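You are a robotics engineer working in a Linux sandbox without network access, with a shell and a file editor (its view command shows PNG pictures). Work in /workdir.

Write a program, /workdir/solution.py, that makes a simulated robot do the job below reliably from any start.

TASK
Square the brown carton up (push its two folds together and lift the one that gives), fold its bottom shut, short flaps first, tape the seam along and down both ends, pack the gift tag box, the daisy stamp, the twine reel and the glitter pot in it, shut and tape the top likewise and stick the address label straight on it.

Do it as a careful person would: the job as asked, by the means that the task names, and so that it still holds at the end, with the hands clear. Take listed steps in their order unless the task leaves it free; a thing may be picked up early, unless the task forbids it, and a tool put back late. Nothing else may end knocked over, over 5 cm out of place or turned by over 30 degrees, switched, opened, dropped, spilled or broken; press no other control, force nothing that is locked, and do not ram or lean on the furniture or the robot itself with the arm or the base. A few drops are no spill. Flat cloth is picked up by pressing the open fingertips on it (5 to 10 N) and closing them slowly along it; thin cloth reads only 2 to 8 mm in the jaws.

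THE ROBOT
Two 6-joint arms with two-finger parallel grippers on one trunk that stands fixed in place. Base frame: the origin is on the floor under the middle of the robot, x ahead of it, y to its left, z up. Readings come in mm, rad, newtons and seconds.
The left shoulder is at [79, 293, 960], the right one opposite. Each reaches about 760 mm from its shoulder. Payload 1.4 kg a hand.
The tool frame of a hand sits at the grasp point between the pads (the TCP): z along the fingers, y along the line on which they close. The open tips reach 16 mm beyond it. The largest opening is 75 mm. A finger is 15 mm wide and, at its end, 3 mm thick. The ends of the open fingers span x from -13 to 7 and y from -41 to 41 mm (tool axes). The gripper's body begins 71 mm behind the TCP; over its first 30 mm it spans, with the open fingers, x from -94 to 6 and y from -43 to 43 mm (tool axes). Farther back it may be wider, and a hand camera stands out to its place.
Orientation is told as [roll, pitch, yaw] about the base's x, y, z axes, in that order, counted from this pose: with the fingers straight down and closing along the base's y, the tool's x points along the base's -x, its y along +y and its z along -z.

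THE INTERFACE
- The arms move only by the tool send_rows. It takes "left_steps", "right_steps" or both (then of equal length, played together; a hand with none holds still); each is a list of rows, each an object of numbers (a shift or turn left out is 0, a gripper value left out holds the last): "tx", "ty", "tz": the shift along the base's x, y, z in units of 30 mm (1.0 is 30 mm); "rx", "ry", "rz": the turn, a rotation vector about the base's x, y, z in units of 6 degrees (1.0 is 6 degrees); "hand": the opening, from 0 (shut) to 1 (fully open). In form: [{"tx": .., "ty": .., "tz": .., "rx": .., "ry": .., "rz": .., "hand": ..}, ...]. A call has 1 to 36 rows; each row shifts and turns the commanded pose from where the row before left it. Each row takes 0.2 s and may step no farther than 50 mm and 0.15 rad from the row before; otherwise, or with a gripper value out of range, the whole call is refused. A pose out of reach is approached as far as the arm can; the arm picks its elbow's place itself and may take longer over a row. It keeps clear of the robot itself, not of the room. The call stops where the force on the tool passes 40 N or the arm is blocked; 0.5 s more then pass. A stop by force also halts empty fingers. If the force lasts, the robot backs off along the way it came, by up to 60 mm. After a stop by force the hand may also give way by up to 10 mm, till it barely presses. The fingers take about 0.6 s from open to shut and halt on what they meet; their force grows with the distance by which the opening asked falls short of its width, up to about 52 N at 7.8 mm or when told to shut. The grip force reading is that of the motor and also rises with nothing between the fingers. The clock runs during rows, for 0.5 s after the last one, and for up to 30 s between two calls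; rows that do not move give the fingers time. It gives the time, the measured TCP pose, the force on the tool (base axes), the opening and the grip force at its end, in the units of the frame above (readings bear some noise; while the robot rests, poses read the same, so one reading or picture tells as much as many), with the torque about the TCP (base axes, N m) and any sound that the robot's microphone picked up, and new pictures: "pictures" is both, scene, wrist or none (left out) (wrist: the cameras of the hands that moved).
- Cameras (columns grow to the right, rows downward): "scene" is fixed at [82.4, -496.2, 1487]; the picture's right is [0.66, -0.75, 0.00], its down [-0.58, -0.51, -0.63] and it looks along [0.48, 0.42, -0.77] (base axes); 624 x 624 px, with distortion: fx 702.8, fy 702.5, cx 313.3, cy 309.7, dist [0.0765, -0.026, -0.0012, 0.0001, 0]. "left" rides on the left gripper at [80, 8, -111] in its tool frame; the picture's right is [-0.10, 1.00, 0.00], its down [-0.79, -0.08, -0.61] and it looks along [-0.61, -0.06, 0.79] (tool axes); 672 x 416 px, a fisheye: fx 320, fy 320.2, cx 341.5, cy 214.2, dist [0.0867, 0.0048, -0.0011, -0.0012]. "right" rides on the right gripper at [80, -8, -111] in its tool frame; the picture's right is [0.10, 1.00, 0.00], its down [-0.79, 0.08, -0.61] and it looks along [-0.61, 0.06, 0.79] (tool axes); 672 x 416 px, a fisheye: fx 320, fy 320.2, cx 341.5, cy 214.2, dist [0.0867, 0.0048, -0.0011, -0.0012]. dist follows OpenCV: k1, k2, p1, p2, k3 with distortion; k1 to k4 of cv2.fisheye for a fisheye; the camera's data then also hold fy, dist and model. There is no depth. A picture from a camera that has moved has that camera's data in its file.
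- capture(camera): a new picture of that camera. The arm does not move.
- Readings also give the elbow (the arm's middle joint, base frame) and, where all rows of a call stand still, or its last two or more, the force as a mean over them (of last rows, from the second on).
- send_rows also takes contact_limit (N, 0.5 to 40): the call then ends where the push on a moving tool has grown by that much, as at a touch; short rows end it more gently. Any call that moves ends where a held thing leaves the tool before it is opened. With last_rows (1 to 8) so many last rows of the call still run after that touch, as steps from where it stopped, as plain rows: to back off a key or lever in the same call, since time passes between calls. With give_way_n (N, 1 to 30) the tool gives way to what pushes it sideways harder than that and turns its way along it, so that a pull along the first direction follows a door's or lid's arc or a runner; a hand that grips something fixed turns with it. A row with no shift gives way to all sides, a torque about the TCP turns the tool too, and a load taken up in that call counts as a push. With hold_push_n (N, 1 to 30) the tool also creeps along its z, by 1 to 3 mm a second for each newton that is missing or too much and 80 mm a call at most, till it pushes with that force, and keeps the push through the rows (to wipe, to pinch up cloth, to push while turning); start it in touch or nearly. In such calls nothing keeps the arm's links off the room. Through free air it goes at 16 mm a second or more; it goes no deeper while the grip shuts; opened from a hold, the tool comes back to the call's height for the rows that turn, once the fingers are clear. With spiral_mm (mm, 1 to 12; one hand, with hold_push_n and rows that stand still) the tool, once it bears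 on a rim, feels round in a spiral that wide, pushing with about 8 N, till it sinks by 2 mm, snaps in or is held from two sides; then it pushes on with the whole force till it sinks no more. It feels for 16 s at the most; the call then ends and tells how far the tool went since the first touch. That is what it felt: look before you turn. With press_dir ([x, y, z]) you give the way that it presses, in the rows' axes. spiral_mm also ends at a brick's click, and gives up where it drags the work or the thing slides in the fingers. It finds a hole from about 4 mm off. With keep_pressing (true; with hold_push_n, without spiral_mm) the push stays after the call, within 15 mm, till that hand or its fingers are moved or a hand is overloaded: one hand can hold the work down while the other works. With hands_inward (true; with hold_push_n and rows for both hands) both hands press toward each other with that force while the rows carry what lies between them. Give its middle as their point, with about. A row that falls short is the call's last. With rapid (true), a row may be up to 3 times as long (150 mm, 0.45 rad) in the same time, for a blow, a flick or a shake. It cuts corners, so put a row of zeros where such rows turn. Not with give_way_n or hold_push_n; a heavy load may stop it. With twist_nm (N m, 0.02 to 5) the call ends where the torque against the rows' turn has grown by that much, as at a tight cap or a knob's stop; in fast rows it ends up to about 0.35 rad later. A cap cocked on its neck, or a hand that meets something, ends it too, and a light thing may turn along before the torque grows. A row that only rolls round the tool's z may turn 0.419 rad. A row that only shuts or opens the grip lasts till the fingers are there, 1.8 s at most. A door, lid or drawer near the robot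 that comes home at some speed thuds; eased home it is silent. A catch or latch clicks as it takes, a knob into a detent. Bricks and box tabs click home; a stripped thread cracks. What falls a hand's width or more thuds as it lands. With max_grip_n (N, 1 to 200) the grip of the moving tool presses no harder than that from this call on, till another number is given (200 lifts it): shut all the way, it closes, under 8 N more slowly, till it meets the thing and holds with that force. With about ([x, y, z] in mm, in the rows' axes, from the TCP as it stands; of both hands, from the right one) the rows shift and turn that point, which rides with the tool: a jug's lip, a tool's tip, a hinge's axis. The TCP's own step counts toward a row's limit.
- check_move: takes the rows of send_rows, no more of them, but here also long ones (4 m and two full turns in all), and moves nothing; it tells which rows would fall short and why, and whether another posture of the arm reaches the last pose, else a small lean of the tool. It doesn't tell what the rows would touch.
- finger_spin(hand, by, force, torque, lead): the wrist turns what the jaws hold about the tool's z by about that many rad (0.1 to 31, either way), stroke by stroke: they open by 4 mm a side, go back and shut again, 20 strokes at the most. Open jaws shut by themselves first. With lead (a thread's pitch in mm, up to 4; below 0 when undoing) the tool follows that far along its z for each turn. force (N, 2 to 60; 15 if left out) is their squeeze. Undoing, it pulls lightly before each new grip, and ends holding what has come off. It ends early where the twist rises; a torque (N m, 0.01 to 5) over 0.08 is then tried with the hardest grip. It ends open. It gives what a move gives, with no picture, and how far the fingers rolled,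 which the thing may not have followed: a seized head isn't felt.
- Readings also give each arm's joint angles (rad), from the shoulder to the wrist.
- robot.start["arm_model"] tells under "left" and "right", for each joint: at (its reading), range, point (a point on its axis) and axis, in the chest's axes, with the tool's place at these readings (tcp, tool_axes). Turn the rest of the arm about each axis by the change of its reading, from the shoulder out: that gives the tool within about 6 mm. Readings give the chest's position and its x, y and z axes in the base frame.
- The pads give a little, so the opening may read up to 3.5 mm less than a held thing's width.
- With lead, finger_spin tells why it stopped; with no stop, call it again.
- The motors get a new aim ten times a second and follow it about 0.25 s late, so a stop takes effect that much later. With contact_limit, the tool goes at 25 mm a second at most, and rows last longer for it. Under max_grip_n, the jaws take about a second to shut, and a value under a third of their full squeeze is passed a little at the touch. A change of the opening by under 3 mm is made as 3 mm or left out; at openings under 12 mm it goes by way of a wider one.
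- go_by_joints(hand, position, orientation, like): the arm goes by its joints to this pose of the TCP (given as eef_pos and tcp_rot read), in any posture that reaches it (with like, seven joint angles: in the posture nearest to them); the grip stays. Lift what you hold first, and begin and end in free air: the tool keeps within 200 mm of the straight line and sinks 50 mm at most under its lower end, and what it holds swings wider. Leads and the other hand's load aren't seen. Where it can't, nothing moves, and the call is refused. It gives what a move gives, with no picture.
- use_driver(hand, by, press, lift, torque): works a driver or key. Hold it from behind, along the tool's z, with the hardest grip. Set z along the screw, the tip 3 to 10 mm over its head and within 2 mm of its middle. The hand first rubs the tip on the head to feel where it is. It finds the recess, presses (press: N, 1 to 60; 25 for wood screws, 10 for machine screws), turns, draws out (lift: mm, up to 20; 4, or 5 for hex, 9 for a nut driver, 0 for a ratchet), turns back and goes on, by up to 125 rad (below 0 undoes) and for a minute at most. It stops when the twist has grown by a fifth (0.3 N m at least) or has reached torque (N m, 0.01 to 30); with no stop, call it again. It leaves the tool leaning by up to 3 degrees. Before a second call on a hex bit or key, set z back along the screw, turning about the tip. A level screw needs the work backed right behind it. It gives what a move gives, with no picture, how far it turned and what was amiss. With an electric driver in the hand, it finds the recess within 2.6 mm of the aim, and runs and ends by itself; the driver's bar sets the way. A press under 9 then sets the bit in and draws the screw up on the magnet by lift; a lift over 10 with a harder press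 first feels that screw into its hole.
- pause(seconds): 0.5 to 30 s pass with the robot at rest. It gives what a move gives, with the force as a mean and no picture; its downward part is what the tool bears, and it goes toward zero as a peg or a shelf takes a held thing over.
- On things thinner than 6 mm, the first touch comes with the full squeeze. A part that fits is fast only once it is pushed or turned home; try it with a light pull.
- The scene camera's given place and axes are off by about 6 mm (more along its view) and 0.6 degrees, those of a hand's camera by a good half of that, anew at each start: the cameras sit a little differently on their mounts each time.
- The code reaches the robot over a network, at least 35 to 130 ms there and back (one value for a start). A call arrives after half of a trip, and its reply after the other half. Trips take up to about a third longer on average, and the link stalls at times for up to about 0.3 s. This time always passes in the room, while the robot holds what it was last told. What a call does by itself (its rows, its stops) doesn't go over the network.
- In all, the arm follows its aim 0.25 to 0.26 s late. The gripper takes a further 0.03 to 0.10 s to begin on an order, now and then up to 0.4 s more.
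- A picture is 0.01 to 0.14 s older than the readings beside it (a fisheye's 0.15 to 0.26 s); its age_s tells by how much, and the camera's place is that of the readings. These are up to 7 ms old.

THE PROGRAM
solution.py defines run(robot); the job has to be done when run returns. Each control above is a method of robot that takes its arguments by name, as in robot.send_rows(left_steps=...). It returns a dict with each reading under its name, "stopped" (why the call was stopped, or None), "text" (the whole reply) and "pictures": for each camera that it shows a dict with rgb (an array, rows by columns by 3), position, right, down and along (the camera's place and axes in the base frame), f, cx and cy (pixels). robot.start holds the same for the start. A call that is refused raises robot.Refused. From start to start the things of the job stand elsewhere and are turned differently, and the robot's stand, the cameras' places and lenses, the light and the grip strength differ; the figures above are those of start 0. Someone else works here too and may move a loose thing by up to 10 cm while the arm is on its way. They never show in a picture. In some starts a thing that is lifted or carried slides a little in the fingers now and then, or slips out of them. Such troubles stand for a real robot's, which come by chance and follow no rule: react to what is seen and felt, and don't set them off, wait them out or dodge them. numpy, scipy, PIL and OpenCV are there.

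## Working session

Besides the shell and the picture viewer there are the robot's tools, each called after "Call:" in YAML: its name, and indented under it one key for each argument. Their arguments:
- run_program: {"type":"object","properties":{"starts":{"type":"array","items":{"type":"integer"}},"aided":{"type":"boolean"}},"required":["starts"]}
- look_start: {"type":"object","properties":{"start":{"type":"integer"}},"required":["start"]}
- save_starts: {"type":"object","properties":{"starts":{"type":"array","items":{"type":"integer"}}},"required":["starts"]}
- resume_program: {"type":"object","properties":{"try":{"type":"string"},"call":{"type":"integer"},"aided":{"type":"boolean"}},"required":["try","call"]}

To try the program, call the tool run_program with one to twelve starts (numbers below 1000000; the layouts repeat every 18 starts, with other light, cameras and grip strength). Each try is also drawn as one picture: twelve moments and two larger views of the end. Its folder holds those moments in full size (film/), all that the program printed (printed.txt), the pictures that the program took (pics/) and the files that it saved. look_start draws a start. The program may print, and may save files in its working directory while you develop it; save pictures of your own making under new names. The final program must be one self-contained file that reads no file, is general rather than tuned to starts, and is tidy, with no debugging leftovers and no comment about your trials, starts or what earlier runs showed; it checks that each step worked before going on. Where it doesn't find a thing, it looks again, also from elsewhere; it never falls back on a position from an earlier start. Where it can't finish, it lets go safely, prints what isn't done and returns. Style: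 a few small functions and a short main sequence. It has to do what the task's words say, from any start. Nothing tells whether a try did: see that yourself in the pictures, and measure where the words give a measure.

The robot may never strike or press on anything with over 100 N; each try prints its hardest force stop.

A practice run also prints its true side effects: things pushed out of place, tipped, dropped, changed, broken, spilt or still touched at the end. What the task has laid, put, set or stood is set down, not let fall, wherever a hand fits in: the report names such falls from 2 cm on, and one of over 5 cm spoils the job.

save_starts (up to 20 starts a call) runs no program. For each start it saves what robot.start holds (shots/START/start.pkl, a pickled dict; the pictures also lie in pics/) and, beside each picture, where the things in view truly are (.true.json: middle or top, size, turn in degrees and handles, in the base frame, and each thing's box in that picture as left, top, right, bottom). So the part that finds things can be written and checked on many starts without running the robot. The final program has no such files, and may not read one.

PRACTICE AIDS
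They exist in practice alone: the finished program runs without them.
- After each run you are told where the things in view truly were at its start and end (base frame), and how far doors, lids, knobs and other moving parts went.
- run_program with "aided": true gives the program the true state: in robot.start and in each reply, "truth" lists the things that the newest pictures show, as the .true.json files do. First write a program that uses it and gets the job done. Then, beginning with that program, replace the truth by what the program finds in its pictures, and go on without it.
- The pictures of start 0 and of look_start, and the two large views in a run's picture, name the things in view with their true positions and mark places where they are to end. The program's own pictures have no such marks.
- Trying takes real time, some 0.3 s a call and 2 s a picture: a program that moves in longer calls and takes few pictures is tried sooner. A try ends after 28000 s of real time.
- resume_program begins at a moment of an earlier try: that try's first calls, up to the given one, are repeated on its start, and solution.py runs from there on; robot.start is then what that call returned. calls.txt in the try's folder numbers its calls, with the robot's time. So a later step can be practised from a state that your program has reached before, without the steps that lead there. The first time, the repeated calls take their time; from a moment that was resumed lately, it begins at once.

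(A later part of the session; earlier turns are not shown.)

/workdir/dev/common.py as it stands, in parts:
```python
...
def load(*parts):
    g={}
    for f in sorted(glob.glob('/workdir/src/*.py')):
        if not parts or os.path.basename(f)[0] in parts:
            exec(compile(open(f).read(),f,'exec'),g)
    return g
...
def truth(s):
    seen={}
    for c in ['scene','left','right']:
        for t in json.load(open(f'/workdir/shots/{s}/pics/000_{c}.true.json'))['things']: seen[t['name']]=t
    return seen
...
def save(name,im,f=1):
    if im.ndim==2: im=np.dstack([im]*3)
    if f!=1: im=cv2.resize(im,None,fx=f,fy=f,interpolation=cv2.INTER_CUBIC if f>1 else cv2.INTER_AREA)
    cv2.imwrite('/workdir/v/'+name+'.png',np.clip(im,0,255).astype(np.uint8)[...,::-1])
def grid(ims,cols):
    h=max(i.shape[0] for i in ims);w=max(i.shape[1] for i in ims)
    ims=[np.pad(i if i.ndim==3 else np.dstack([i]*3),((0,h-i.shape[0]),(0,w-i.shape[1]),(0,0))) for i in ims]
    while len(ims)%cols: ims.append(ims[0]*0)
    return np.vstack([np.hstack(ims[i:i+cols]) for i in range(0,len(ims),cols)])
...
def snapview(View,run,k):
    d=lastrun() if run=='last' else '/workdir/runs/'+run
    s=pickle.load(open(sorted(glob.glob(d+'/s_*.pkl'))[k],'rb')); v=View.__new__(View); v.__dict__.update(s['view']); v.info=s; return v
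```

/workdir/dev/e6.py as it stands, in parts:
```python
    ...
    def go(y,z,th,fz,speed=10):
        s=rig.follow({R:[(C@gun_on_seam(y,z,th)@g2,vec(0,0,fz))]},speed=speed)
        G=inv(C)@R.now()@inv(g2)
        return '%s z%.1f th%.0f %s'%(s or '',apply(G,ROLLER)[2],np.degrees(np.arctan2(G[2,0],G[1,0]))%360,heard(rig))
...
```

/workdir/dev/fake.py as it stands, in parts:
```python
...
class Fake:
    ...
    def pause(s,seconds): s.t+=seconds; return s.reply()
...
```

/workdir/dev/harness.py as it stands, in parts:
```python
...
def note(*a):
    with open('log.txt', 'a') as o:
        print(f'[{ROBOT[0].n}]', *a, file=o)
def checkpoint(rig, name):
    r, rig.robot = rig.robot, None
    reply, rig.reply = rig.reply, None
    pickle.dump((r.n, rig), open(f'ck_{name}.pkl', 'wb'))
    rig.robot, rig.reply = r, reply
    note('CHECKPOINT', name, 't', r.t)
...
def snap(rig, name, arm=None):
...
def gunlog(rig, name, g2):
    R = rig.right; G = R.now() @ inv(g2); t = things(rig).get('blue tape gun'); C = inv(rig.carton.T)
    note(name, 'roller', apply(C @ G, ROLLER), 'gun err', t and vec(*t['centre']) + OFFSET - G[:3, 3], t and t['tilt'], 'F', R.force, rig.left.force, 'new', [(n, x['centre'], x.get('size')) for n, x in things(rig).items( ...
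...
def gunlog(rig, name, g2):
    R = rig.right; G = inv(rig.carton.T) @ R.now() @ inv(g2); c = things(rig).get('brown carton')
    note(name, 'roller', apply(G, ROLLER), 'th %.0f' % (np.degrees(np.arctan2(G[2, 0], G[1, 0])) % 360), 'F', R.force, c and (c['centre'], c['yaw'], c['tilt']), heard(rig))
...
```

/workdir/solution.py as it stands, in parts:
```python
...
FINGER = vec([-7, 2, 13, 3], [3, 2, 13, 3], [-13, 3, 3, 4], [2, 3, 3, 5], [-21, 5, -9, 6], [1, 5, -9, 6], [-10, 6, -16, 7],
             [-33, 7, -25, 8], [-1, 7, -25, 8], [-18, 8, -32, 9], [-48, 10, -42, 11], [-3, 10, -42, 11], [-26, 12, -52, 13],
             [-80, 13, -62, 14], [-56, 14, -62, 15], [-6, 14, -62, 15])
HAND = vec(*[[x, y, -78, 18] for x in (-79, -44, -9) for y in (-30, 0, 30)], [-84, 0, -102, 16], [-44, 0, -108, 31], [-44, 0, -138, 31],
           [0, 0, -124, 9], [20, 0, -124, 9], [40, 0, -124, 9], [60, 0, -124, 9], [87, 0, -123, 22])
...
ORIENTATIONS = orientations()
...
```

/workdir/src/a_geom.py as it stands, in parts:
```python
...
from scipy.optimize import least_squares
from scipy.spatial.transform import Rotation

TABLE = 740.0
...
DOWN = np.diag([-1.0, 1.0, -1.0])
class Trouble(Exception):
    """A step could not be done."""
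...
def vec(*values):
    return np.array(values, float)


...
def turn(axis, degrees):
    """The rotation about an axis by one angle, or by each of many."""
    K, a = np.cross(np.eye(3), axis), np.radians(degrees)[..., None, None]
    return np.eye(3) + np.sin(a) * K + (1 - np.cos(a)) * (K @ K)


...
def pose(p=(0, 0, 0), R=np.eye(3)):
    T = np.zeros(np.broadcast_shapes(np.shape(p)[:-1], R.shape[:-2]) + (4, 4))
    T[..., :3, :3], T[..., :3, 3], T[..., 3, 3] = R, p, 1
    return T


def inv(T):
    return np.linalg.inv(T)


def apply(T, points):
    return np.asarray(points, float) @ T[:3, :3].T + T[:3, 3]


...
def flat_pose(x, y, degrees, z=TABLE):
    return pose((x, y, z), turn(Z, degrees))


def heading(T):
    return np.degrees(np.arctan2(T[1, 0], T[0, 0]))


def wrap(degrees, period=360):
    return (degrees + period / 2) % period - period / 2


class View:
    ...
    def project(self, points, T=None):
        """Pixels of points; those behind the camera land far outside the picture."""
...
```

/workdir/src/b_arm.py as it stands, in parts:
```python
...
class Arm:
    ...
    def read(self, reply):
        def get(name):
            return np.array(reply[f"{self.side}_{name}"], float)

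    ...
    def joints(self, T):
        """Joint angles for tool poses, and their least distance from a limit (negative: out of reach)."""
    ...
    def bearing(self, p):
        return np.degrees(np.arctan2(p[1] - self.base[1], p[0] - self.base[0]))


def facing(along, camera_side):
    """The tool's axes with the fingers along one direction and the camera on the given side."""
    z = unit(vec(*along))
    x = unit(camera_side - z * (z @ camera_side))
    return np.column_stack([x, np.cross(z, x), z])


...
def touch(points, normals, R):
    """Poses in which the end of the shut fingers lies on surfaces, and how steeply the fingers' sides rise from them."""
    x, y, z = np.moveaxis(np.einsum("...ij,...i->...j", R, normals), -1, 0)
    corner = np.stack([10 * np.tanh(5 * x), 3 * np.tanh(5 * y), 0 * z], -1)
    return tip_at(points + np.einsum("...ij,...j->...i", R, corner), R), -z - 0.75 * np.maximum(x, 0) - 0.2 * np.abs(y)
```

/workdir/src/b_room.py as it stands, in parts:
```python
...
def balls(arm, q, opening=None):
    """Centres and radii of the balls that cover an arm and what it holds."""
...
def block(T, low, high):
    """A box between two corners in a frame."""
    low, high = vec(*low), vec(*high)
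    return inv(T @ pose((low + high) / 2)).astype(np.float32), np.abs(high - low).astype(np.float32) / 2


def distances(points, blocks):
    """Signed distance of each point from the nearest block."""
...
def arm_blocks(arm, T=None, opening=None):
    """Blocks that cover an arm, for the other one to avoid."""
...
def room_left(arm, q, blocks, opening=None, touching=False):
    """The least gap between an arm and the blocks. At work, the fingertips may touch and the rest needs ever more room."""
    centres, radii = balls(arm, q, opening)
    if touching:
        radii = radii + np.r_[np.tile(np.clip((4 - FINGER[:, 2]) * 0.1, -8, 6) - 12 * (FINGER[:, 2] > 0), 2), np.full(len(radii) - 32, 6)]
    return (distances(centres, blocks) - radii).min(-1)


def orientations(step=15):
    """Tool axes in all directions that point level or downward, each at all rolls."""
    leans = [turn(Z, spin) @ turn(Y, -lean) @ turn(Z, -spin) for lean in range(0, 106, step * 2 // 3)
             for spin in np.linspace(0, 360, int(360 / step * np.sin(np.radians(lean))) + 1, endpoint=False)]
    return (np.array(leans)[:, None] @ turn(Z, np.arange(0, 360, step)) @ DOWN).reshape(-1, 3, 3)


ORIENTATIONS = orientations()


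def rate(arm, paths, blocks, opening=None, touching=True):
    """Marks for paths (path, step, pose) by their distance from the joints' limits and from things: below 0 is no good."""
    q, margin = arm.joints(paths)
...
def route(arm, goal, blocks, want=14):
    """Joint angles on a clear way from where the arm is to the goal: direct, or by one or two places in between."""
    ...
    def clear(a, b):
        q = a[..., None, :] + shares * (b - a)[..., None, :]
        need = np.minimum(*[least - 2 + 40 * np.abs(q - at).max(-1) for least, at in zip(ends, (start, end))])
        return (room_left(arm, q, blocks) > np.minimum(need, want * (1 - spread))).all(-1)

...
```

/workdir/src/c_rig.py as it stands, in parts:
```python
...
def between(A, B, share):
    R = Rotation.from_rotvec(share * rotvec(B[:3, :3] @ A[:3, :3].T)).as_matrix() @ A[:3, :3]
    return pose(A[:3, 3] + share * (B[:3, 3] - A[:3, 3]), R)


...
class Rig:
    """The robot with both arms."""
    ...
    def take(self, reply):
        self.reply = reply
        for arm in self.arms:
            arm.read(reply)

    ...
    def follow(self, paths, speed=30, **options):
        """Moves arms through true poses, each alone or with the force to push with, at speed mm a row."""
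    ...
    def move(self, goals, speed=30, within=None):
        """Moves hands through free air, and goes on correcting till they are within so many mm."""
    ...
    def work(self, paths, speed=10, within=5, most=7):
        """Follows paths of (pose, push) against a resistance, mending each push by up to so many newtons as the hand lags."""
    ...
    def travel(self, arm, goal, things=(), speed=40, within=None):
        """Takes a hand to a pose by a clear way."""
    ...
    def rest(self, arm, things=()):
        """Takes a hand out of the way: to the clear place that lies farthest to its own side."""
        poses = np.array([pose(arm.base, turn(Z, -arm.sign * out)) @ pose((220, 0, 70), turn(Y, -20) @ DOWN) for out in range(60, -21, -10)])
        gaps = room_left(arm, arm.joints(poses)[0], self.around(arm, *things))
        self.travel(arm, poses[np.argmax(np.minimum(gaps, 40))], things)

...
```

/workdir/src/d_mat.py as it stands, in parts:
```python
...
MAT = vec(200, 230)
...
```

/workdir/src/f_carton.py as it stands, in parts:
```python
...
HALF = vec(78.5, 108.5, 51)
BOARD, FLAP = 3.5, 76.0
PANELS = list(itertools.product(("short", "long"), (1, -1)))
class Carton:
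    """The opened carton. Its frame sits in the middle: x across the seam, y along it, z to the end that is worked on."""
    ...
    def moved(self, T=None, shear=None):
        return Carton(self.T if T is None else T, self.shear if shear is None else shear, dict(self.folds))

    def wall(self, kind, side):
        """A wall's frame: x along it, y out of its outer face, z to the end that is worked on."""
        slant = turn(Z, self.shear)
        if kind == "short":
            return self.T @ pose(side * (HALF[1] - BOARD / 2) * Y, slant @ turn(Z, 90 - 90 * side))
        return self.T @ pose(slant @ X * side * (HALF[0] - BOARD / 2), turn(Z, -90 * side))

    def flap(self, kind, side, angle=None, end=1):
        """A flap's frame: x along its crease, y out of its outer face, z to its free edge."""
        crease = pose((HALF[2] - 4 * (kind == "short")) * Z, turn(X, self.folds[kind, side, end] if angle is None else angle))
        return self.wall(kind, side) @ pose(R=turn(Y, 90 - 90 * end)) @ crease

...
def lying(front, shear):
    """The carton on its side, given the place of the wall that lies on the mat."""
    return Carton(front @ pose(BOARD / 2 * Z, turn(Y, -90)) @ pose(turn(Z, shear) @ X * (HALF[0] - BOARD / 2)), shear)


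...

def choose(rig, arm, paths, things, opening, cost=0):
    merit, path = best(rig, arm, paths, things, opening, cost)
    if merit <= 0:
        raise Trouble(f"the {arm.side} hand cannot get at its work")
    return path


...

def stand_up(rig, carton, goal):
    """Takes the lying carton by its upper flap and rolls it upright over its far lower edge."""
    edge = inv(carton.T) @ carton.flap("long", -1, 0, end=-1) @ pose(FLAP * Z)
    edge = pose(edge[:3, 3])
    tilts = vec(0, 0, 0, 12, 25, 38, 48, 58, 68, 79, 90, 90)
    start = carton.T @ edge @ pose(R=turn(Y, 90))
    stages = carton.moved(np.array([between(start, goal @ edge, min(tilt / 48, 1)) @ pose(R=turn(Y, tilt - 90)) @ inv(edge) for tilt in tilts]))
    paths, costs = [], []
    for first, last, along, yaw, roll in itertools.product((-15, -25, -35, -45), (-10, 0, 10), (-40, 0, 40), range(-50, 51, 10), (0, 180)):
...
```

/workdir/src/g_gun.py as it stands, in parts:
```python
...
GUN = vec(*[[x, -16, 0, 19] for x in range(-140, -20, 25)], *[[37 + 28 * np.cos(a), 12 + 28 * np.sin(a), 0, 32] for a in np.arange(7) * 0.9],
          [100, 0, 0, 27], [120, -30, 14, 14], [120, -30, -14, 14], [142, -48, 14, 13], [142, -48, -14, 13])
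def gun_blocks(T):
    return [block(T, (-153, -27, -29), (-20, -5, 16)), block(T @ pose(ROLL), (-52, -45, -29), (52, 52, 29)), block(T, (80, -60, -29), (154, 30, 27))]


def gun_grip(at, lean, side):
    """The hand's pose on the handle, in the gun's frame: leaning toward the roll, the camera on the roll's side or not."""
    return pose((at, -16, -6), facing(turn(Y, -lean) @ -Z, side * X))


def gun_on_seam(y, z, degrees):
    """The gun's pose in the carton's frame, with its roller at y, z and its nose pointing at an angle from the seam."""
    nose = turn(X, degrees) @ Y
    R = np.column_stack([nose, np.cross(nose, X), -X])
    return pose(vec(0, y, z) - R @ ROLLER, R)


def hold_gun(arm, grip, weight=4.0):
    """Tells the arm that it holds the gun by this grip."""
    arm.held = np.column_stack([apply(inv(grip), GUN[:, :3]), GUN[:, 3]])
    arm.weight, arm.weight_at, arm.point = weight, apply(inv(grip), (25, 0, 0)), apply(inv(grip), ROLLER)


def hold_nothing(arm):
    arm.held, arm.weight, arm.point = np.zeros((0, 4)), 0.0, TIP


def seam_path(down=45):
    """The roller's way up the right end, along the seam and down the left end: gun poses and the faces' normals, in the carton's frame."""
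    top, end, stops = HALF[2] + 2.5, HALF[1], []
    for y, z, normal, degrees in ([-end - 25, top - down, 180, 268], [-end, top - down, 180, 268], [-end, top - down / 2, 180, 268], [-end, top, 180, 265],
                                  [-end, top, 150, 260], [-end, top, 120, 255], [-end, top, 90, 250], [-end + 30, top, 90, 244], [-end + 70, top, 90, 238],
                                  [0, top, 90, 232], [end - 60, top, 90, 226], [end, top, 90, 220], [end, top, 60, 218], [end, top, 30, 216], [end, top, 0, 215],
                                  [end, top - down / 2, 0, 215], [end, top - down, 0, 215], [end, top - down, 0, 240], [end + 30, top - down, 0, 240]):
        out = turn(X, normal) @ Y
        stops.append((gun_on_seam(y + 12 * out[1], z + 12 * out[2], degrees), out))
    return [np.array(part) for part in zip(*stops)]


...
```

```bash
cd /workdir; cp -r src /tmp/src_old; python3 - <<'E'
import re
s=open('src/f_carton.py').read()
a=s.index('def stand_up'); 
head=s[:a]
new='''def slide(start, goal, shares):
    return np.array([between(start, goal, share) for share in shares])


def stand_up(rig, carton, goal):
    """Takes the lying carton by its upper flap and rolls it upright over its far lower edge."""
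    edge = pose((inv(carton.T) @ carton.flap("long", -1, end=-1) @ pose(FLAP * Z * (carton.folds["long", -1, -1] < 45)))[:3, 3])
    tilts = vec(0, 0, 0, 12, 25, 38, 48, 58, 68, 79, 90, 90)
    start = carton.T @ edge @ pose(R=turn(Y, 90))
    stages = carton.moved(slide(start, goal @ edge, np.minimum(tilts / 75, 1)) @ pose(R=turn(Y, tilts - 90)) @ inv(edge))
    paths, costs = [], []
    for first, last, along, yaw, roll in itertools.product((-15, -25, -35, -45), (-10, 0, 10), (-40, 0, 40), range(-50, 51, 10), (0, 180)):
        flaps = stages.flap("long", 1, first + (last - first) * tilts / 90)
        flaps[:3] = pose(vec([-45, 0, 8], [-10, 0, -0.5 * abs(first)], [0, 0, 0]) @ start[:3, :3].T) @ flaps[:3]
        flaps[-1] = flaps[-1] @ pose((0, 0, 65))
        paths.append(flaps @ pose((along, 0, 42), turn(Y, yaw) @ turn(X, 180) @ turn(Z, roll)))
        costs.append((abs(first) + abs(last) + abs(along) / 2 + abs(yaw) / 2) / 12)
    options = {arm: best(rig, arm, np.array(paths), stages.blocks(but=[("long", 1)]), np.r_[0.8, 0.8, np.zeros(8), 0.6, 0.6], np.array(costs)) for arm in rig.arms}
    arm = max(options, key=lambda arm: options[arm][0])
    plan = feasible(arm, *options[arm])
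    rig.rest(rig.other(arm), carton.blocks())
    rig.grip({arm: 0.8})
    rig.travel(arm, plan[0], carton.blocks(), within=2)
    rig.follow({arm: plan[1:3]}, speed=10)
    rig.grip({arm: 0}, rows=5)
    snap(rig, "pinched")
    rig.follow({arm: [*plan[3:7], *[(T, -1.5 * Z) for T in plan[7:-1]], plan[-2]]}, speed=12)
    rig.grip({arm: 0.6})
    rig.move({arm: plan[-1]}, speed=15)
    carton.T = goal


def pinches(rig, arm, stages, kind, side, things=()):
    """A way to take an upright flap from above and to keep hold of it through the carton's stages, and to let go."""
    paths, costs = [], []
    middle = 0 if kind == "short" else side * arm.sign * 55
    for bend, height, along, yaw, roll in itertools.product((0, -7, -14), (52, 62), (-30, -15, 0, 15, 30), range(-50, 51, 10), (0, 180)):
        grips = stages.flap(kind, side, bend * np.clip(stages.shear / 40, 0, 1)) @ pose((middle + along, 0, height), turn(Y, yaw) @ turn(X, 180) @ turn(Z, roll))
        grips[[0, -1]] = grips[[0, -1]] @ pose(-55 * Z)
        paths.append(grips)
        costs.append((abs(along) + abs(yaw) / 2 - 2 * bend + height) / 12)
    return choose(rig, arm, np.array(paths), [*stages.blocks(but=[(kind, side)]), *things], np.r_[0.5, 0.5, np.zeros(len(grips) - 4), 0.5, 0.5], np.array(costs))


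def pinch(rig, carton, plans):
    """Takes hold of flaps as the first two poses of each hand's plan tell."""
    rig.grip({arm: 0.5 for arm in plans})
    for arm, plan in plans.items():
        rig.travel(arm, plan[0], carton.blocks(), within=2)
    rig.follow({arm: plan[1:2] for arm, plan in plans.items()}, speed=12)
    rig.grip({arm: 0 for arm in plans}, rows=5)


def let_go(rig, arm, opening=0.5, back=55):
    """Opens the fingers and draws the hand back along them."""
    rig.follow({arm: [arm.goal]})
    rig.grip({arm: opening})
    rig.move({arm: arm.goal @ pose(-back * Z)}, speed=15)


def square(rig, carton, spot, over=57):
    """Takes both short flaps, bends the carton past square so that it stays square, and sets it on the spot."""
    shears = np.r_[[carton.shear] * 2, np.linspace(carton.shear, over, 7), over / 2, 0, 0, 0]
    places = slide(carton.T @ pose(R=turn(Z, carton.shear / 2)), spot, np.r_[0, 0, 0, 0.4, 0.8, np.ones(8)]) @ pose(R=turn(Z, -shears / 2))
    places[:, 2, 3] += np.r_[0, 0, np.full(9, 10), -3, -3]
    stages = carton.moved(places, shears)
    plans = {arm: pinches(rig, arm, stages, "short", -arm.sign) for arm in rig.arms}
    pinch(rig, carton, plans)
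    rig.follow({arm: plan[2:9] for arm, plan in plans.items()}, speed=12)
    snap(rig, "over")
    rig.follow({arm: plan[9:-1] for arm, plan in plans.items()}, speed=12)
    carton.T, carton.shear = spot, 0.0


def hold_flap(rig, arm, carton, kind, side, spot=None):
    """Pinches an upright flap, to hold the carton by. Returns the way on which the hand can draw it to a spot."""
    stages = carton.moved(slide(carton.T, carton.T if spot is None else spot, (0, 0, 0.25, 0.5, 0.75, 1, 1)))
    plan = pinches(rig, arm, stages, kind, side)
    pinch(rig, carton, {arm: plan})
    return plan[2:-1]


def sweep(rig, arm, carton, kind, side, angles, radius, things):
    """The best way for shut fingers to come to a flap, to sweep it through these angles and to draw back."""
    frames, paths, costs = carton.flap(kind, side, angles), [], []
    ends = ORIENTATIONS[ORIENTATIONS[:, 2, 2] < (-0.8 if kind == "short" else -0.5)]
    for along, lean in itertools.product((-25, 0, 25) if kind == "short" else (0,), (0, 20, 35, 50)):
        axes = turn(frames[0, :3, 0], -lean * (1 - angles / angles.max())) @ ends[:, None]
        points = (frames @ pose(vec([along, 20, radius + 15], *[[along, 2, radius]] * (len(angles) - 2), [along, 22, radius])))[:, :3, 3]
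        path, slopes = touch(points, frames[:, :3, 1], axes)
        rises = -np.einsum("nki,ki->nk", axes[..., 2], frames[:, :3, 2])
        path[..., :3, 3] += (np.maximum(-slopes, 0) * (FLAP - radius) / np.maximum(rises, 0.3))[..., None] * frames[:, :3, 1]
        paths.append(path)
        costs.append(abs(along) / 8 + (40 if kind == "short" else 4) * np.maximum(0.25 - slopes[:, 1:4], 0).max(1) + 10 * np.maximum(0.1 - slopes[:, 5:], 0).max(1))
    stages = carton.moved()
    stages.folds[kind, side, 1] = angles + (2 if kind == "short" else 6)
    return choose(rig, arm, np.concatenate(paths), stages.blocks() + things, 0, np.concatenate(costs))


def fold_short(rig, arm, carton, side, press):
    """Sweeps a short flap down into the carton and lets its crease set, while the other hand holds the carton."""
    angles = np.r_[0, np.linspace(0, 150, 10), 112, 90]
    plan, other = sweep(rig, arm, carton, "short", side, angles, 58, arm_blocks(rig.other(arm))), rig.other(arm)
    rig.grip({arm: 0})
    rig.travel(arm, plan[0], carton.blocks(), within=2)
    pushes = -carton.flap("short", side, angles)[:, :3, 1] * np.interp(angles, (0, 15, 90), (0, 3.5, 4.5))[:, None]
    backing = 2 * carton.wall("short", side)[:3, 1] - pushes * (1, 1, 0) - press * Z
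    rig.work({arm: list(zip(plan, pushes))[1:-2], other: [(other.goal, push) for push in backing[1:-2]]})
    rig.take(rig.robot.pause(seconds=5))
    snap(rig, "folded")
    rig.follow({arm: plan[-2:], other: [other.goal] * 2}, speed=12)
    carton.folds["short", side, 1] = 88


def fold_long(rig, carton):
    """Sweeps both long flaps shut at once, so that the pushes cancel, and lets their creases set."""
    angles = vec(0, 0, 15, 30, 45, 60, 75, 90, 68, 50)
    plans, things = {}, []
    for arm in rig.arms:
        plans[arm] = sweep(rig, arm, carton, "long", -arm.sign, angles, 58, things)
        things = arm_blocks(arm, plans[arm], 0)
    rig.grip({arm: 0 for arm in plans})
    for arm, plan in reversed(plans.items()):
        rig.travel(arm, plan[0], carton.blocks(), within=2)
    forces = np.interp(angles, (0, 15, 90), (0, 3, 4.5))[:, None]
    rig.work({arm: list(zip(plan, -forces * carton.flap("long", -arm.sign, angles)[:, :3, 1]))[1:-2] for arm, plan in plans.items()}, within=7)
    rig.take(rig.robot.pause(seconds=5))
    snap(rig, "folded")
    rig.follow({arm: plan[-2:] for arm, plan in plans.items()}, speed=12)
    carton.folds["long", 1, 1] = carton.folds["long", -1, 1] = 53


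def fold_end(rig, carton, spot):
    """Folds the four upper flaps, the short ones first, and leaves the carton on the spot. The left hand holds its short flap."""
    left, right = rig.arms
    fold_short(rig, right, carton, -1, 6)
    locate(rig, carton)
    way = hold_flap(rig, right, carton, "long", -1, spot)
    let_go(rig, left)
    fold_short(rig, left, carton, 1, 8)
    rig.rest(left, carton.blocks())
    rig.follow({right: way}, speed=12)
    let_go(rig, right)
    carton.T = spot
    locate(rig, carton)
    checkpoint(rig, "shorts")
    fold_long(rig, carton)


def tip_over(rig, carton, goal):
    """Takes the carton between both hands and lays it on its far side, with the open end toward the robot."""
    tilts = vec(0, 0, 0, 0, 18, 36, 54, 72, 90, 90, 90, 90)
    stages = carton.moved(slide(carton.T, goal, tilts / 90) @ pose(R=turn(Y, tilts)))
    corners = vec(*itertools.product((-HALF[0], HALF[0]), (0,), (-HALF[2] - FLAP, HALF[2] + 2)))
    stages.T[:, 2, 3] = TABLE - (stages.T[:, 2, :3] @ corners.T).min(1) + np.r_[0, 0, 0, np.full(6, 12), -1, -1, -1]
    pushes, plans, things = np.r_[0, 0, np.full(8, 9), 0, 0], {}, []
    for arm in rig.arms:
        out, axes = -arm.sign * Y, vec(*[turn(Y, spin) @ turn(X, arm.sign * lean) @ facing(-Z, side * Y) for spin in range(-100, 1, 10)
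                                         for lean in range(0, 91, 10) for side in (1, -1)])
        points = (HALF[1] + np.r_[30, 6, np.zeros(8), 6, 30])[:, None] * out
        paths, slopes = touch(points, out, axes[:, None])
        paths = (stages.T @ paths)[slopes[:, 0] > 0.1]
        plans[arm] = choose(rig, arm, paths, stages.blocks() + things, 0.7)
    rig.grip({arm: 0.7 for arm in plans})
    for arm, plan in plans.items():
        rig.travel(arm, plan[0], carton.blocks(), within=2)
    rig.move({arm: plan[1] for arm, plan in plans.items()}, speed=12, within=2)
    paths = {arm: list(zip(plan, arm.sign * pushes[:, None] * stages.T[:, :3, 1])) for arm, plan in plans.items()}
    for part in (slice(2, 3), slice(3, 4), slice(4, 7), slice(7, 10), slice(10, None)):
        rig.follow({arm: path[part] for arm, path in paths.items()}, speed=10)
        snap(rig, "tip")
    carton.T = stages.T[-1] @ pose(R=turn(Y, 180))
    carton.folds = {(kind, side * (-1 if kind == "long" else 1), -end): angle for (kind, side, end), angle in carton.folds.items()}
'''
head=head.replace('''def choose(rig, arm, paths, things, opening, cost=0):
    merit, path = best(rig, arm, paths, things, opening, cost)
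    if merit <= 0:
        raise Trouble(f"the {arm.side} hand cannot get at its work")
    return path
''','''def feasible(arm, merit, path):
    if merit <= 0:
        raise Trouble(f"the {arm.side} hand cannot get at its work")
    return path


def choose(rig, arm, paths, things, opening, cost=0):
    return feasible(arm, *best(rig, arm, paths, things, opening, cost))
''')
open('src/f_carton.py','w').write(head+new)

s=open('src/g_gun.py').read()
a=s.index('def seam_path')
new='''def plan_regrasp(rig, place):
    """A first grip on the lying gun and a place to lay it down in, from which the hand can take it the other way round."""
    arm, options = rig.right, []
    handle = pose((-70, -16, 0))
    swings = [(turned, shift) for turned in range(0, 111, 15) for shift in itertools.product((-60, -30, 0, 30), (-40, 0, 40, 80))]
    places = np.array([pose(vec(*shift, 0) @ rig.mat[:3, :3].T) @ place @ handle @ pose(R=turn(Z, turned)) @ inv(handle) for turned, shift in swings])
    costs = vec(*[turned / 15 + np.hypot(*shift) / 20 for turned, shift in swings])
    bodies = places[:, None] @ pose(GUN[:, :3])
    things = [part for name, group in rig.room.items() if name not in ("table", "gun") for part in group]
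    free = ((distances(bodies[..., :3, 3], things) - GUN[:, 3]).min(1) > 15) & ((inv(rig.mat) @ bodies)[:, 5:, 0, 3].min(1) > TABLE_EDGE + 20)
    free &= (inv(rig.mat) @ bodies)[..., 1, 3].max(1) < -MAT[1] + 20
    ups = pose(vec(0, 60)[:, None] * Z)
    things += rig.room["table"]
    second = np.where(free, rate(arm, ups @ (places @ WORK_GRIP)[:, None], things, 0.7), -99)
    for at, lean in itertools.product((-70, -95, -120), (0, 15, 30, 45)):
        grip = gun_grip(at, lean, -1)
        paths = ups @ (np.stack(np.broadcast_arrays(place, places), 1) @ grip)[:, :, None]
        marks = np.minimum(rate(arm, paths.reshape(-1, 4, 4, 4), things + [gun_blocks(np.repeat(paths[:, :, 0] @ inv(grip), 2, 1))[1]][:0], 0.7), second)
        merits = np.where(marks > 0, 100 + np.minimum(marks, 6) - costs + at / 10, marks)
        options.append((merits.max(), (grip, places[merits.argmax()])))
    note("regrasp", [round(o[0]) for o in options])
    return feasible(arm, *max(options, key=lambda option: option[0]))


def lift_gun(rig, place, grip, things):
    arm = rig.right
    rig.grip({arm: 0.7})
    rig.travel(arm, pose(60 * Z) @ place @ grip, things)
    rig.move({arm: place @ grip}, speed=15, within=1.5)
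    rig.grip({arm: 0}, rows=6)
    hold_gun(arm, grip)
    rig.room["gun"] = []
    rig.move({arm: pose(30 * Z) @ place @ grip}, speed=10)


def lay_gun(rig, place, grip, things):
    arm = rig.right
    rig.travel(arm, pose(30 * Z) @ place @ grip, things, speed=25)
    rig.move({arm: place @ grip}, speed=6)
    hold_nothing(arm)
    let_go(rig, arm, 0.7, 60)
    rig.room["gun"] = gun_blocks(place)


def hold_seam(rig, carton, press):
    """Closes both long flaps with the left hand's open fingers and presses on them."""
    arm, leans = rig.left, np.arange(20, 61, 5.0)
    axes = carton.T[:3, :3] @ turn(X, -leans) @ facing(-Z, Y)
    points = apply(carton.T, [(0, 20, TOP + up) for up in (65, 30, 15, 0)])
    paths = touch(points, Z, axes[:, None])[0]
    shut = carton.moved()
    shut.folds["long", 1, 1] = shut.folds["long", -1, 1] = 90
    plan = choose(rig, arm, paths, shut.blocks(), 1, np.abs(leans - 40) / 5)
    rig.grip({arm: 1})
    rig.travel(arm, plan[0], carton.blocks(), within=2)
    rig.work({arm: list(zip([*plan[1:], plan[-1]], -vec(2, 6, 10, press)[:, None] * Z))})
    carton.folds = shut.folds


def steady(rig, carton, stops, press):
    """Presses the left hand's fingertips on the taped top, clear of the gun's further way."""
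    arm, guns = rig.left, carton.T @ np.array([gun_on_seam(*stop[:3]) for stop in stops])
    things = [part for T in guns[::2] for part in gun_blocks(T) + arm_blocks(rig.right, T @ WORK_GRIP, 0.3)]
    places = vec(*itertools.product((0, 18, 36), (-60, -30, 0), (TOP,)))
    axes = ORIENTATIONS[touch(Z, Z, ORIENTATIONS)[1] > 0.3]
    paths = touch(apply(carton.T, places[:, None, None] + vec(35, 0)[:, None] * Z), Z, axes[:, None])[0]
    costs = np.repeat(places[:, 0] / 9 - places[:, 1] / 30, len(axes))
    plan = choose(rig, arm, paths.reshape(-1, 2, 4, 4), things + carton.blocks(), 0, costs)
    rig.grip({arm: 0})
    rig.travel(arm, plan[0], carton.blocks(), within=2)
    rig.work({arm: [(plan[1], -5 * Z), (plan[1], -press * Z)]})


def roll(rig, carton, stops, press=None, speed=6):
    """Takes the roller through stops (y, z, the nose's angle, push along y, push along z). The left hand may press and back the carton."""
    left, right = rig.arms
    for y, z, degrees, fy, fz in stops:
        push = carton.T[:3, :3] @ vec(0, fy, fz)
        paths = {right: [(carton.T @ gun_on_seam(y, z, degrees) @ WORK_GRIP, push)]}
        if press:
            paths[left] = [(left.goal, -0.55 * push * (1, 1, 0) - press * Z)]
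        stopped = rig.follow(paths, speed)
        gunlog(rig, f"{(y, z, degrees, fy, fz)} {stopped or ''}", WORK_GRIP)


def tape(rig, carton):
    """Runs the gun up the right end, along the seam and down the left end, and cuts the tape there."""
    left, right = rig.arms
    end, top, low = HALF[1] + 12, TOP + 12, TOP - 48
    rig.travel(right, carton.T @ gun_on_seam(-end - 45, low, 268) @ WORK_GRIP, carton.blocks(), speed=25)
    hold_seam(rig, carton, 22)
    locate(rig, carton)
    checkpoint(rig, "held")
    rig.move({right: carton.T @ gun_on_seam(-end - 15, low, 268) @ WORK_GRIP}, speed=10, within=2)
    roll(rig, carton, [(-end, low, 268, 0, 0), (-end, low, 268, 8, 0), (-end, TOP - 18, 264, 8, 0), (-end, TOP - 8, 262, 1.5, 0), (-end, TOP + 5, 260, 1, 0),
                       (-end + 8, top + 1, 258, 0, 0), (-98, top, 256, 0, -3), (-95, top, 256, 0, -11)], 22)
    snap(rig, "corner")
    rig.follow({left: [left.goal, pose(50 * Z) @ left.goal]}, speed=15)
    rig.rest(left, carton.blocks())
    roll(rig, carton, [(-40, top, 244, 0, -11), (85, top, 232, 0, -11)], speed=10)
    snap(rig, "along")
    checkpoint(rig, "along")
    stops = [(85, top, 232, 0, -11), (97, top, 230, 0, -9), (102, top, 229, 0, -2), (end - 6, top - 3, 228, -0.5, -1), (end, TOP - 2, 226, -2, 0),
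             (end, TOP - 14, 225, -8, 0), (end, low, 224, -8, 0), (end, low, 240, -6, 0), (end, low, 255, -4, 0), (end + 30, low + 10, 255, 0, 0)]
    steady(rig, carton, stops, 25)
    snap(rig, "steady")
    roll(rig, carton, stops[1:7], 25)
    snap(rig, "down")
    roll(rig, carton, stops[7:], 25)
    snap(rig, "cut")
    rig.follow({left: [left.goal, pose(40 * Z) @ left.goal]}, speed=15)
    rig.rest(left, carton.blocks())
'''
s=s[:a]+new
s=s.replace('''def gun_on_seam''','''WORK_GRIP = gun_grip(-42, 0, 1)


def gun_on_seam''')
open('src/g_gun.py','w').write(s)
s=open('src/f_carton.py').read()
s=s.replace("BOARD, FLAP = 3.5, 76.0","BOARD, FLAP, TOP = 3.5, 76.0, 53.0")
open('src/f_carton.py','w').write(s)
E
cat >> src/e_find.py <<'E'


# ---------------------------------------------------------------- the room

TABLE_EDGE = -245


def furnish(rig, gun, label, tray, leaflet):
    """Tells the rig what stands in its way."""
    mat, base = rig.mat, np.eye(4)
    rig.room = {"table": [block(mat, (TABLE_EDGE, -900, -200), (500, 640, 0))],
                "walls": [block(mat, (-1500, 630, -700), (700, 900, 1500)), block(base, (-300, -400, 0), (150, 400, 900)), block(base, (-900, -900, 1380), (1200, 900, 1900))],
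                "leaflet": [block(leaflet @ pose(-10 * X, turn(Y, 42)), (0, -230, 0), (150, 230, 360))],
                "feeder": [block(label, (-36, -62, -75), (88, 62, 3)), block(label, (-57, -38, -2), (0, 38, 3))],
                "tray": [block(tray, (-92, -92, 0), (92, 92, 14))], "goods": [block(tray, (-72, -72, 0), (72, 72, 40))],
                "rest": [block(mat, (70, 400, 0), (330, 630, 130)), block(mat, (130, -700, 0), (400, -430, 100))], "gun": gun_blocks(gun)}


def free_spot(rig, ideal, heading_at, height):
    """The place for the upright carton that is free and nearest to an ideal one."""
    things = [part for name, group in rig.room.items() if name != "table" for part in group]
    outline = vec(*[(x, y, 15) for x in np.linspace(-78, 78, 5) for y in np.linspace(-108, 108, 7)])
    places = apply(rig.mat, [(x, y, 0) for x in range(-170, 101, 5) for y in range(-150, 201, 5)])
    for place in places[np.argsort(np.linalg.norm(places[:, :2] - ideal, axis=1))]:
        spot = flat_pose(*place[:2], heading_at(place))
        if apply(inv(rig.mat) @ spot, outline)[:, 0].min() > TABLE_EDGE - 5 and distances(apply(spot, outline), things).min() > 25:
            return pose(height * Z) @ spot
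    raise Trouble("there is no free place for the carton")
E
cat > dev/dry.py <<'E'
"""Kinematic rehearsal of the job's steps in all layouts."""
from common import *
from fake import Fake
import time,traceback
g=load();globals().update(g)
LAY=pickle.load(open('layouts.pkl','rb'))
def true_layout(s):
    d=dict(LAY[s]);t=truth(s)
    mat=d['mat']
    if s==13: mat=d['mat']=pose((0,0,0))@mat
    off=vec(-10,-2,0)
    def P(n,z,dy=90):
        return flat_pose(*(vec(*t[n]['centre'])+off)[:2],heading(mat)+wrap(t[n]['yaw']+dy-heading(mat),180),z)
    if 'address label' in t: d['label']=P('address label',815)
    else: d['label']=mat@pose((80,310,75))
    if 'picking tray' in t: d['tray']=P('picking tray',740)
    else: d['tray']=mat@pose((-100,320,0))
    return d
LOG=[];VERB=[False]
def setup(s):
    d=true_layout(s)
    g['note']=(lambda *a:print('     ',*a)) if VERB[0] else (lambda *a:None)
    for n in ('snap','brief','state','checkpoint','locate','gunlog'): g[n]=lambda *a,**k:None
    def best(rig,arm,paths,things,opening,cost=0):
        blocks=[p for gr in rig.room.values() for p in gr]+list(things)
        marks=g['rate'](arm,paths,blocks,opening);merits=np.where(marks>0,100+marks-cost,marks);k=np.argmax(merits)
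        best.last[id(paths[k].base) if 0 else merits[k]]=marks[k]
        if VERB[0]:
            print('      best',arm.side,(marks>0).sum(),'/',len(marks),'mark %.1f'%marks[k],'along',(paths[k,1,:3,2]*100).round(),'cam',(paths[k,1,:3,0]*100).round())
            if marks[k]<=0:
                q,m=arm.joints(paths[k])
                if m.min()<0.04: print('        limit at step',m.argmin(),np.degrees(q[m.argmin()]).round())
                else:
                    gaps=np.array([room_left(arm,q,[b],opening,True) for b in blocks]);b,i=np.unravel_index(gaps.argmin(),gaps.shape)
                    c,r=balls(arm,q,opening);ball=(distances(c,[blocks[b]])-r)[i];ball[[0,1,2,3,16,17,18,19]]+=12
                    print('        step',i,'block',b,blocks[b][1]*2,'ball',ball.argmin(),'of',len(ball),c[i,ball.argmin()].round())
        return merits[k],paths[k]
    best.last={}
    def feasible(arm,merit,path):
        LOG.append('%s%.0f'%(arm.side[0],best.last.get(merit,merit-100 if merit>0 else merit)) + ('!' if merit<=0 else ''));return path
    def route2(arm,goal,blocks,want=14):
        try: return route(arm,goal,blocks,want)
        except Trouble: LOG.append('NOWAY'+arm.side[0]+'!');return [arm.joints(goal)[0]]
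    g['best'],g['feasible'],g['route']=best,feasible,route2
    poses={a:pose((270,y,1010),turn(Y,-15)@DOWN) for a,y in (('left',300),('right',-300))}
    f=Fake(g,poses);rig=Rig(f);rig.mat=d['mat']
    furnish(rig,d['gun'],d['label'],d['tray'],d['leaflet'])
    return rig,d,f
def step(name,f,fn,*a,**k):
    LOG.append('|'+name);b=f.bad
    if VERB[0]: print('   ',name)
    r=fn(*a,**k)
    if f.bad>b: LOG.append('OOR!')
    return r
def fmt(T): return '(%.0f,%.0f,%.0f)'%(T[0,3],T[1,3],heading(T))
def main(job):
    ss=[int(x) for x in sys.argv[1].split(',')] if len(sys.argv)>1 and sys.argv[1]!='all' else range(18)
    VERB[0]=len(sys.argv)>2 and sys.argv[2]=='v'
    def one(s):
        LOG.clear();rig,d,f=setup(s);t=time.time()
        try: job(rig,d,f)
        except Trouble as e: LOG.append('TROUBLE '+str(e))
        print(s,' '.join(LOG),'t%.0f cpu%.0f'%(f.t,time.time()-t),flush=True)
    ss=list(ss)
    if len(ss)>1 and os.fork()==0:
        for s in ss[1::2]: one(s)
        os._exit(0)
    for s in (ss[::2] if len(ss)>1 else ss): one(s)
    if len(ss)>1: os.wait()
E
cat > dev/d1.py <<'E'
from dry import *
def job(rig,d,f):
    L,R=rig.arms
    front=d['flat']@pose(75*Y)@pose(-75*Y)
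    front=flat_pose(*d['flat'][:2,3],heading(d['flat']))
    grip,G2=step('regrasp',f,plan_regrasp,rig,d['gun'])
    step('open',f,open_up,rig,front)
    c=lying(front@pose(-60*Y),-50.)
    A=free_spot(rig,(380,-90),lambda p:R.bearing(p)-30,127)
    B=free_spot(rig,(450,-70),lambda p:R.bearing(p)+27,127)
    LOG.append('A'+fmt(A)+' B'+fmt(B))
    step('stand',f,stand_up,rig,c,A@pose(R=turn(Z,-c.shear/3)))
    step('square',f,square,rig,c,A)
    let_go(rig,R)
    step('fold',f,fold_end,rig,c,B)
    rig.rest(L,c.blocks())
    step('gun',f,lift_gun,rig,d['gun'],grip,c.blocks());lay_gun(rig,G2,grip,c.blocks());lift_gun(rig,G2,WORK_GRIP,c.blocks())
    step('tape',f,tape,rig,c)
    step('lay',f,lay_gun,rig,G2,WORK_GRIP,c.blocks())
    step('tip',f,tip_over,rig,c,A)
    P=free_spot(rig,(400,-70),lambda p:L.bearing(p)+10,53)
    LOG.append('P'+fmt(P))
    step('stand',f,stand_up,rig,c,P)
main(job)
E
cd dev; export OMP_NUM_THREADS=1 OPENBLAS_NUM_THREADS=1; python3 d1.py 16 v
```

```text
    regrasp
      regrasp [96, 96, 96, 96, 94, 94, 94, 93, 91, 91, 91, 90]
    open
      best right 15 / 17 mark 3.3 along [  0. -17. -99.] cam [ -1.  99. -17.]
      best left 5 / 241 mark 1.6 along [ 25. -43. -87.] cam [-97.  -6. -25.]
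    stand
      best left 10 / 792 mark 3.7 along [ 53. -76. -37.] cam [ 62.  65. -44.]
      best right 10 / 792 mark 1.8 along [ 70. -17. -70.] cam [-11. -99.  12.]
    square
      best left 48 / 660 mark 4.7 along [ 42. -26. -87.] cam [-74.  46. -50.]
      best right 92 / 660 mark 5.6 along [ 42. -26. -87.] cam [-74.  46. -50.]
    fold
      best right 40 / 7776 mark 3.7 along [ 25.  72. -65.] cam [-47. -50. -73.]
      best right 0 / 660 mark -4.4 along [   0.    0. -100.] cam [   3. -100.    0.]
        limit at step 5 [  21.   17.   -3.   76.    0. -120.]
      best left 0 / 7776 mark -0.0 along [ 43.  25. -87.] cam [-60. -64. -48.]
        limit at step 12 [-51.  50. -51.  86.  30. -95.]
      best left 525 / 7968 mark 7.6 along [ 29. -86. -42.] cam [-93. -36.   9.]
      best right 679 / 7968 mark 7.8 along [ 60.  46. -65.] cam [-65.  75.  -7.]
    gun
    tape
      best left 6 / 9 mark 6.5 along [ 55. -44. -71.] cam [-55.  44. -71.]
      best left 46 / 13851 mark 5.2 along [  6. -86. -50.] cam [-47.  42. -78.]
    lay
    tip
      best left 3 / 154 mark 4.0 along [ 91. -10. -41.] cam [-13.  86. -49.]
      best right 8 / 154 mark 3.8 along [ 29.  90. -32.] cam [-93.  34.  12.]
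    stand
      best left 0 / 792 mark -36.2 along [ 76. -62. -20.] cam [-60. -78.  17.]
        limit at step 11 [-41.  74. -76.  83. -40. -89.]
      best right 73 / 792 mark 8.3 along [ 69.  19. -70.] cam [ 15. -98. -12.]
16 |regrasp r-4 |open r3 l2 A(379,-105,1) B(449,-125,51) |stand l4 |square l5 r6 |fold r4 r-4! l-0! l8 r8 OOR! |gun |tape l7 l5 |lay |tip l4 r4 P(399,-130,-42) |stand r8 t422 cpu16
```

```bash
cd /workdir; python3 - <<'E'
s=open('src/f_carton.py').read()
a=s.index('def sweep'); b=s.index('def fold_short')
new='''def sweep(rig, arm, carton, kind, side, angles, things, radius=58):
    """The best way for shut fingers to come to a flap, to sweep it through these angles and to draw back."""
    frames, options = carton.flap(kind, side, angles), []
    stages = carton.moved()
    stages.folds[kind, side, 1] = angles + (2 if kind == "short" else 6)
    for along in (0, -20, 20) if kind == "short" else (0,):
        points = (frames @ pose(vec([along, 20, radius + 15], *[[along, 2, radius]] * (len(angles) - 2), [along, 22, radius])))[:, :3, 3]
        poses, slopes = touch(points, frames[:, :3, 1], DOWNWARD[:, None])
        rises = -DOWNWARD[..., 2] @ frames[:, :3, 2].T
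        poses[..., :3, 3] += (np.maximum(-slopes, 0) * (FLAP - radius) / np.maximum(rises, 0.3))[..., None] * frames[:, :3, 1]
        costs = abs(along) / 100 + (12 if kind == "short" else 2) * np.maximum(np.interp(angles, (40, 80), (0.25, 0.1)) - slopes, 0)
        options.append(smoothest(rig, arm, poses, stages.blocks() + things, 0, costs))
    return feasible(arm, *max(options, key=lambda option: option[0]))


'''
s=s[:a]+new+s[b:]
s=s.replace('side, angles, 58, arm_blocks','side, angles, arm_blocks').replace('angles, 58, things)','angles, things)')
s=s.replace('''def feasible(''','''def smoothest(rig, arm, poses, things, opening, costs):
    """The merit and the path that takes at each step one of the poses (axes, step), keeping clear and turning little."""
    blocks = [part for group in rig.room.values() for part in group] + list(things)
    marks = np.column_stack([rate(arm, poses[:, k:k + 1], [(T[k] if T.ndim > 2 else T, half) for T, half in blocks], opening) for k in range(poses.shape[1])])
    costs = costs + np.where(marks > 0, 5 / (np.abs(marks) + 0.5), 100 - marks)
    totals, sources = costs[:, 0], []
    for cost in costs.T[1:]:
        ways = totals[NEIGHBOURS] + TURNS
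        sources.append(np.take_along_axis(NEIGHBOURS, ways.argmin(1)[:, None], 1)[:, 0])
        totals = ways.min(1) + cost
    chosen = [totals.argmin()]
    for source in reversed(sources):
        chosen.insert(0, source[chosen[0]])
    note("smooth", arm.side, round(totals.min(), 1), marks[chosen, range(len(chosen))], "along", poses[chosen, range(len(chosen))][[1, -3], :3, 2].ravel() * 100, "cam", poses[chosen[-3], -3, :3, 0] * 100)
    return 100 - totals.min(), poses[chosen, range(len(chosen))]


def feasible(''')
open('src/f_carton.py','w').write(s)
s=open('src/b_room.py').read()
s=s.replace('''ORIENTATIONS = orientations()
''','''ORIENTATIONS = orientations()
DOWNWARD = ORIENTATIONS[ORIENTATIONS[:, 2, 2] < -0.3]
TURNS, NEIGHBOURS = cKDTree(DOWNWARD.reshape(-1, 9)).query(DOWNWARD.reshape(-1, 9), 19)
TURNS = 15 * TURNS**2
''')
open('src/b_room.py','w').write(s)
s=open('src/a_geom.py').read()
s=s.replace("from scipy.spatial.transform","from scipy.spatial import cKDTree\nfrom scipy.spatial.transform")
open('src/a_geom.py','w').write(s)
E
cd dev; cat > t35.py <<'E'
from dry import *
rig,d,f=setup(16)
rig.room={k:rig.room[k] for k in ('walls',)}
print(len(DOWNWARD),TURNS[0])
angles = np.r_[0, np.linspace(0, 150, 10), 112, 90]
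res=[]
g['feasible']=lambda arm,m,p:m
z=float(sys.argv[1])
for x,y in ((380,-100),(450,-110),(450,-30),(490,130)):
  for arm,side in ((rig.left,1),(rig.right,-1),(rig.left,-1),(rig.right,1)):
    print(z,x,y,arm.side[0],side,[round(sweep(rig,arm,Carton(flat_pose(x,y,h,z)),'short',side,angles,[])) for h in (-40,-20,0,20,35,50,70)],flush=True)
E
export OMP_NUM_THREADS=1 OPENBLAS_NUM_THREADS=1; time (python3 t35.py 866 > /tmp/a & python3 t35.py 793 > /tmp/b; wait); cat /tmp/a /tmp/b
```

```text
2544 [0.   0.91 0.91 0.91 0.91 0.91 2.04 2.04 2.94 2.94 2.94 2.94 2.94 2.94 2.94 2.94 2.94 2.94 3.62]
866.0 380 -100 l 1 [82, 86, 88, 87, 87, 87, 88]
866.0 380 -100 r -1 [87, 87, 86, 85, 84, 81, 78]
866.0 380 -100 l -1 [75, 53, 20, -183, -198, -186, -91]
866.0 380 -100 r 1 [62, 72, 81, 83, 83, 85, 87]
866.0 450 -110 l 1 [73, 82, 84, 85, 85, 85, 86]
866.0 450 -110 r -1 [87, 86, 86, 83, 81, 79, 70]
866.0 450 -110 l -1 [58, 18, -109, -307, -406, -408, -299]
866.0 450 -110 r 1 [52, 64, 79, 82, 83, 86, 87]
866.0 450 -30 l 1 [79, 85, 87, 87, 87, 87, 88]
866.0 450 -30 r -1 [87, 87, 86, 85, 83, 78, 66]
866.0 450 -30 l -1 [80, 68, 37, -86, -183, -190, -178]
866.0 450 -30 r 1 [28, 43, 63, 78, 81, 84, 87]
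866.0 490 130 l 1 [76, 81, 83, 86, 86, 87, 88]
866.0 490 130 r -1 [82, 82, 80, 76, -37, -346, -308]
866.0 490 130 l -1 [85, 82, 77, 61, 47, 39, 32]
866.0 490 130 r 1 [-734, -631, -488, -298, -357, -249, 75]
2544 [0.   0.91 0.91 0.91 0.91 0.91 2.04 2.04 2.94 2.94 2.94 2.94 2.94 2.94 2.94 2.94 2.94 2.94 3.62]
793.0 380 -100 l 1 [84, 87, 88, 87, 87, 86, 84]
793.0 380 -100 r -1 [86, 87, 87, 86, 85, 84, 83]
793.0 380 -100 l -1 [79, 64, 42, 20, 17, -175, 28]
793.0 380 -100 r 1 [69, 77, 83, 84, 85, 85, 83]
793.0 450 -110 l 1 [78, 84, 87, 86, 86, 87, 87]
793.0 450 -110 r -1 [87, 87, 87, 85, 84, 81, 75]
793.0 450 -110 l -1 [69, 44, 9, -286, -299, -301, -192]
793.0 450 -110 r 1 [60, 72, 82, 84, 84, 86, 87]
793.0 450 -30 l 1 [82, 87, 88, 87, 87, 87, 88]
793.0 450 -30 r -1 [87, 87, 88, 86, 84, 81, 73]
793.0 450 -30 l -1 [83, 75, 56, 34, 15, -182, 20]
793.0 450 -30 r 1 [43, 56, 71, 82, 83, 85, 87]
793.0 490 130 l 1 [81, 84, 84, 86, 87, 87, 88]
793.0 490 130 r -1 [84, 85, 83, 79, 68, -67, -85]
793.0 490 130 l -1 [86, 84, 82, 70, 57, 52, 47]
793.0 490 130 r 1 [-621, -506, -192, -85, -163, 57, 79]
real	1m15.206s
user	2m21.212s
sys	0m0.904s
```

```bash
cd /workdir/dev; cat > t36.py <<'E'
from common import *
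g=load();globals().update(g)
ims=[]
for run,k,side in (('053_start16',2,'left'),('040_start16',2,'right')):
    fs=sorted(glob.glob('/workdir/runs/'+run+'/s_*.pkl'));print([os.path.basename(f) for f in fs])
    v=snapview(View,run,k);T,q,w=v.info['arms'][side];print(w)
    c=v.project(apply(T,(-20,0,-70))).astype(int);im=cv2.resize(v.rgb,None,fx=4,fy=4,interpolation=cv2.INTER_CUBIC)
    im=np.clip(255*(im/255.)**0.6,0,255).astype(np.uint8);o=im.copy()
    F=FINGER+(0,w/2,0,0)
    for b in np.vstack([F,F*(1,-1,1,1),HAND]):
        p=apply(T,b[:3]);u=v.project(p);r=b[3]*v.focal[0]/apply(inv(v.T),p)[2]
        cv2.circle(o,tuple((u*4+1.5).astype(int)),int(r*4),(255,255,0),1)
    sl=np.s_[max(c[1]*4-330,0):c[1]*4+330,max(c[0]*4-330,0):c[0]*4+330]
    ims+=[im[sl],o[sl]]
save('a',grid(ims,2),0.75)
E
python3 t36.py
```

```text
['s_00_gun.pkl', 's_01_gunR.pkl', 's_02_held.pkl', 's_03_heldL.pkl']
73.6
['s_00_pinched.pkl', 's_01_half.pkl', 's_02_up.pkl', 's_03_both.pkl', 's_04_over.pkl', 's_05_square.pkl', 's_06_fold0.pkl', 's_07_fold32.pkl', 's_08_fold81.pkl', 's_09_fold130.pkl', 's_10_free.pkl', 's_11_freeR.pkl']
0.0
```

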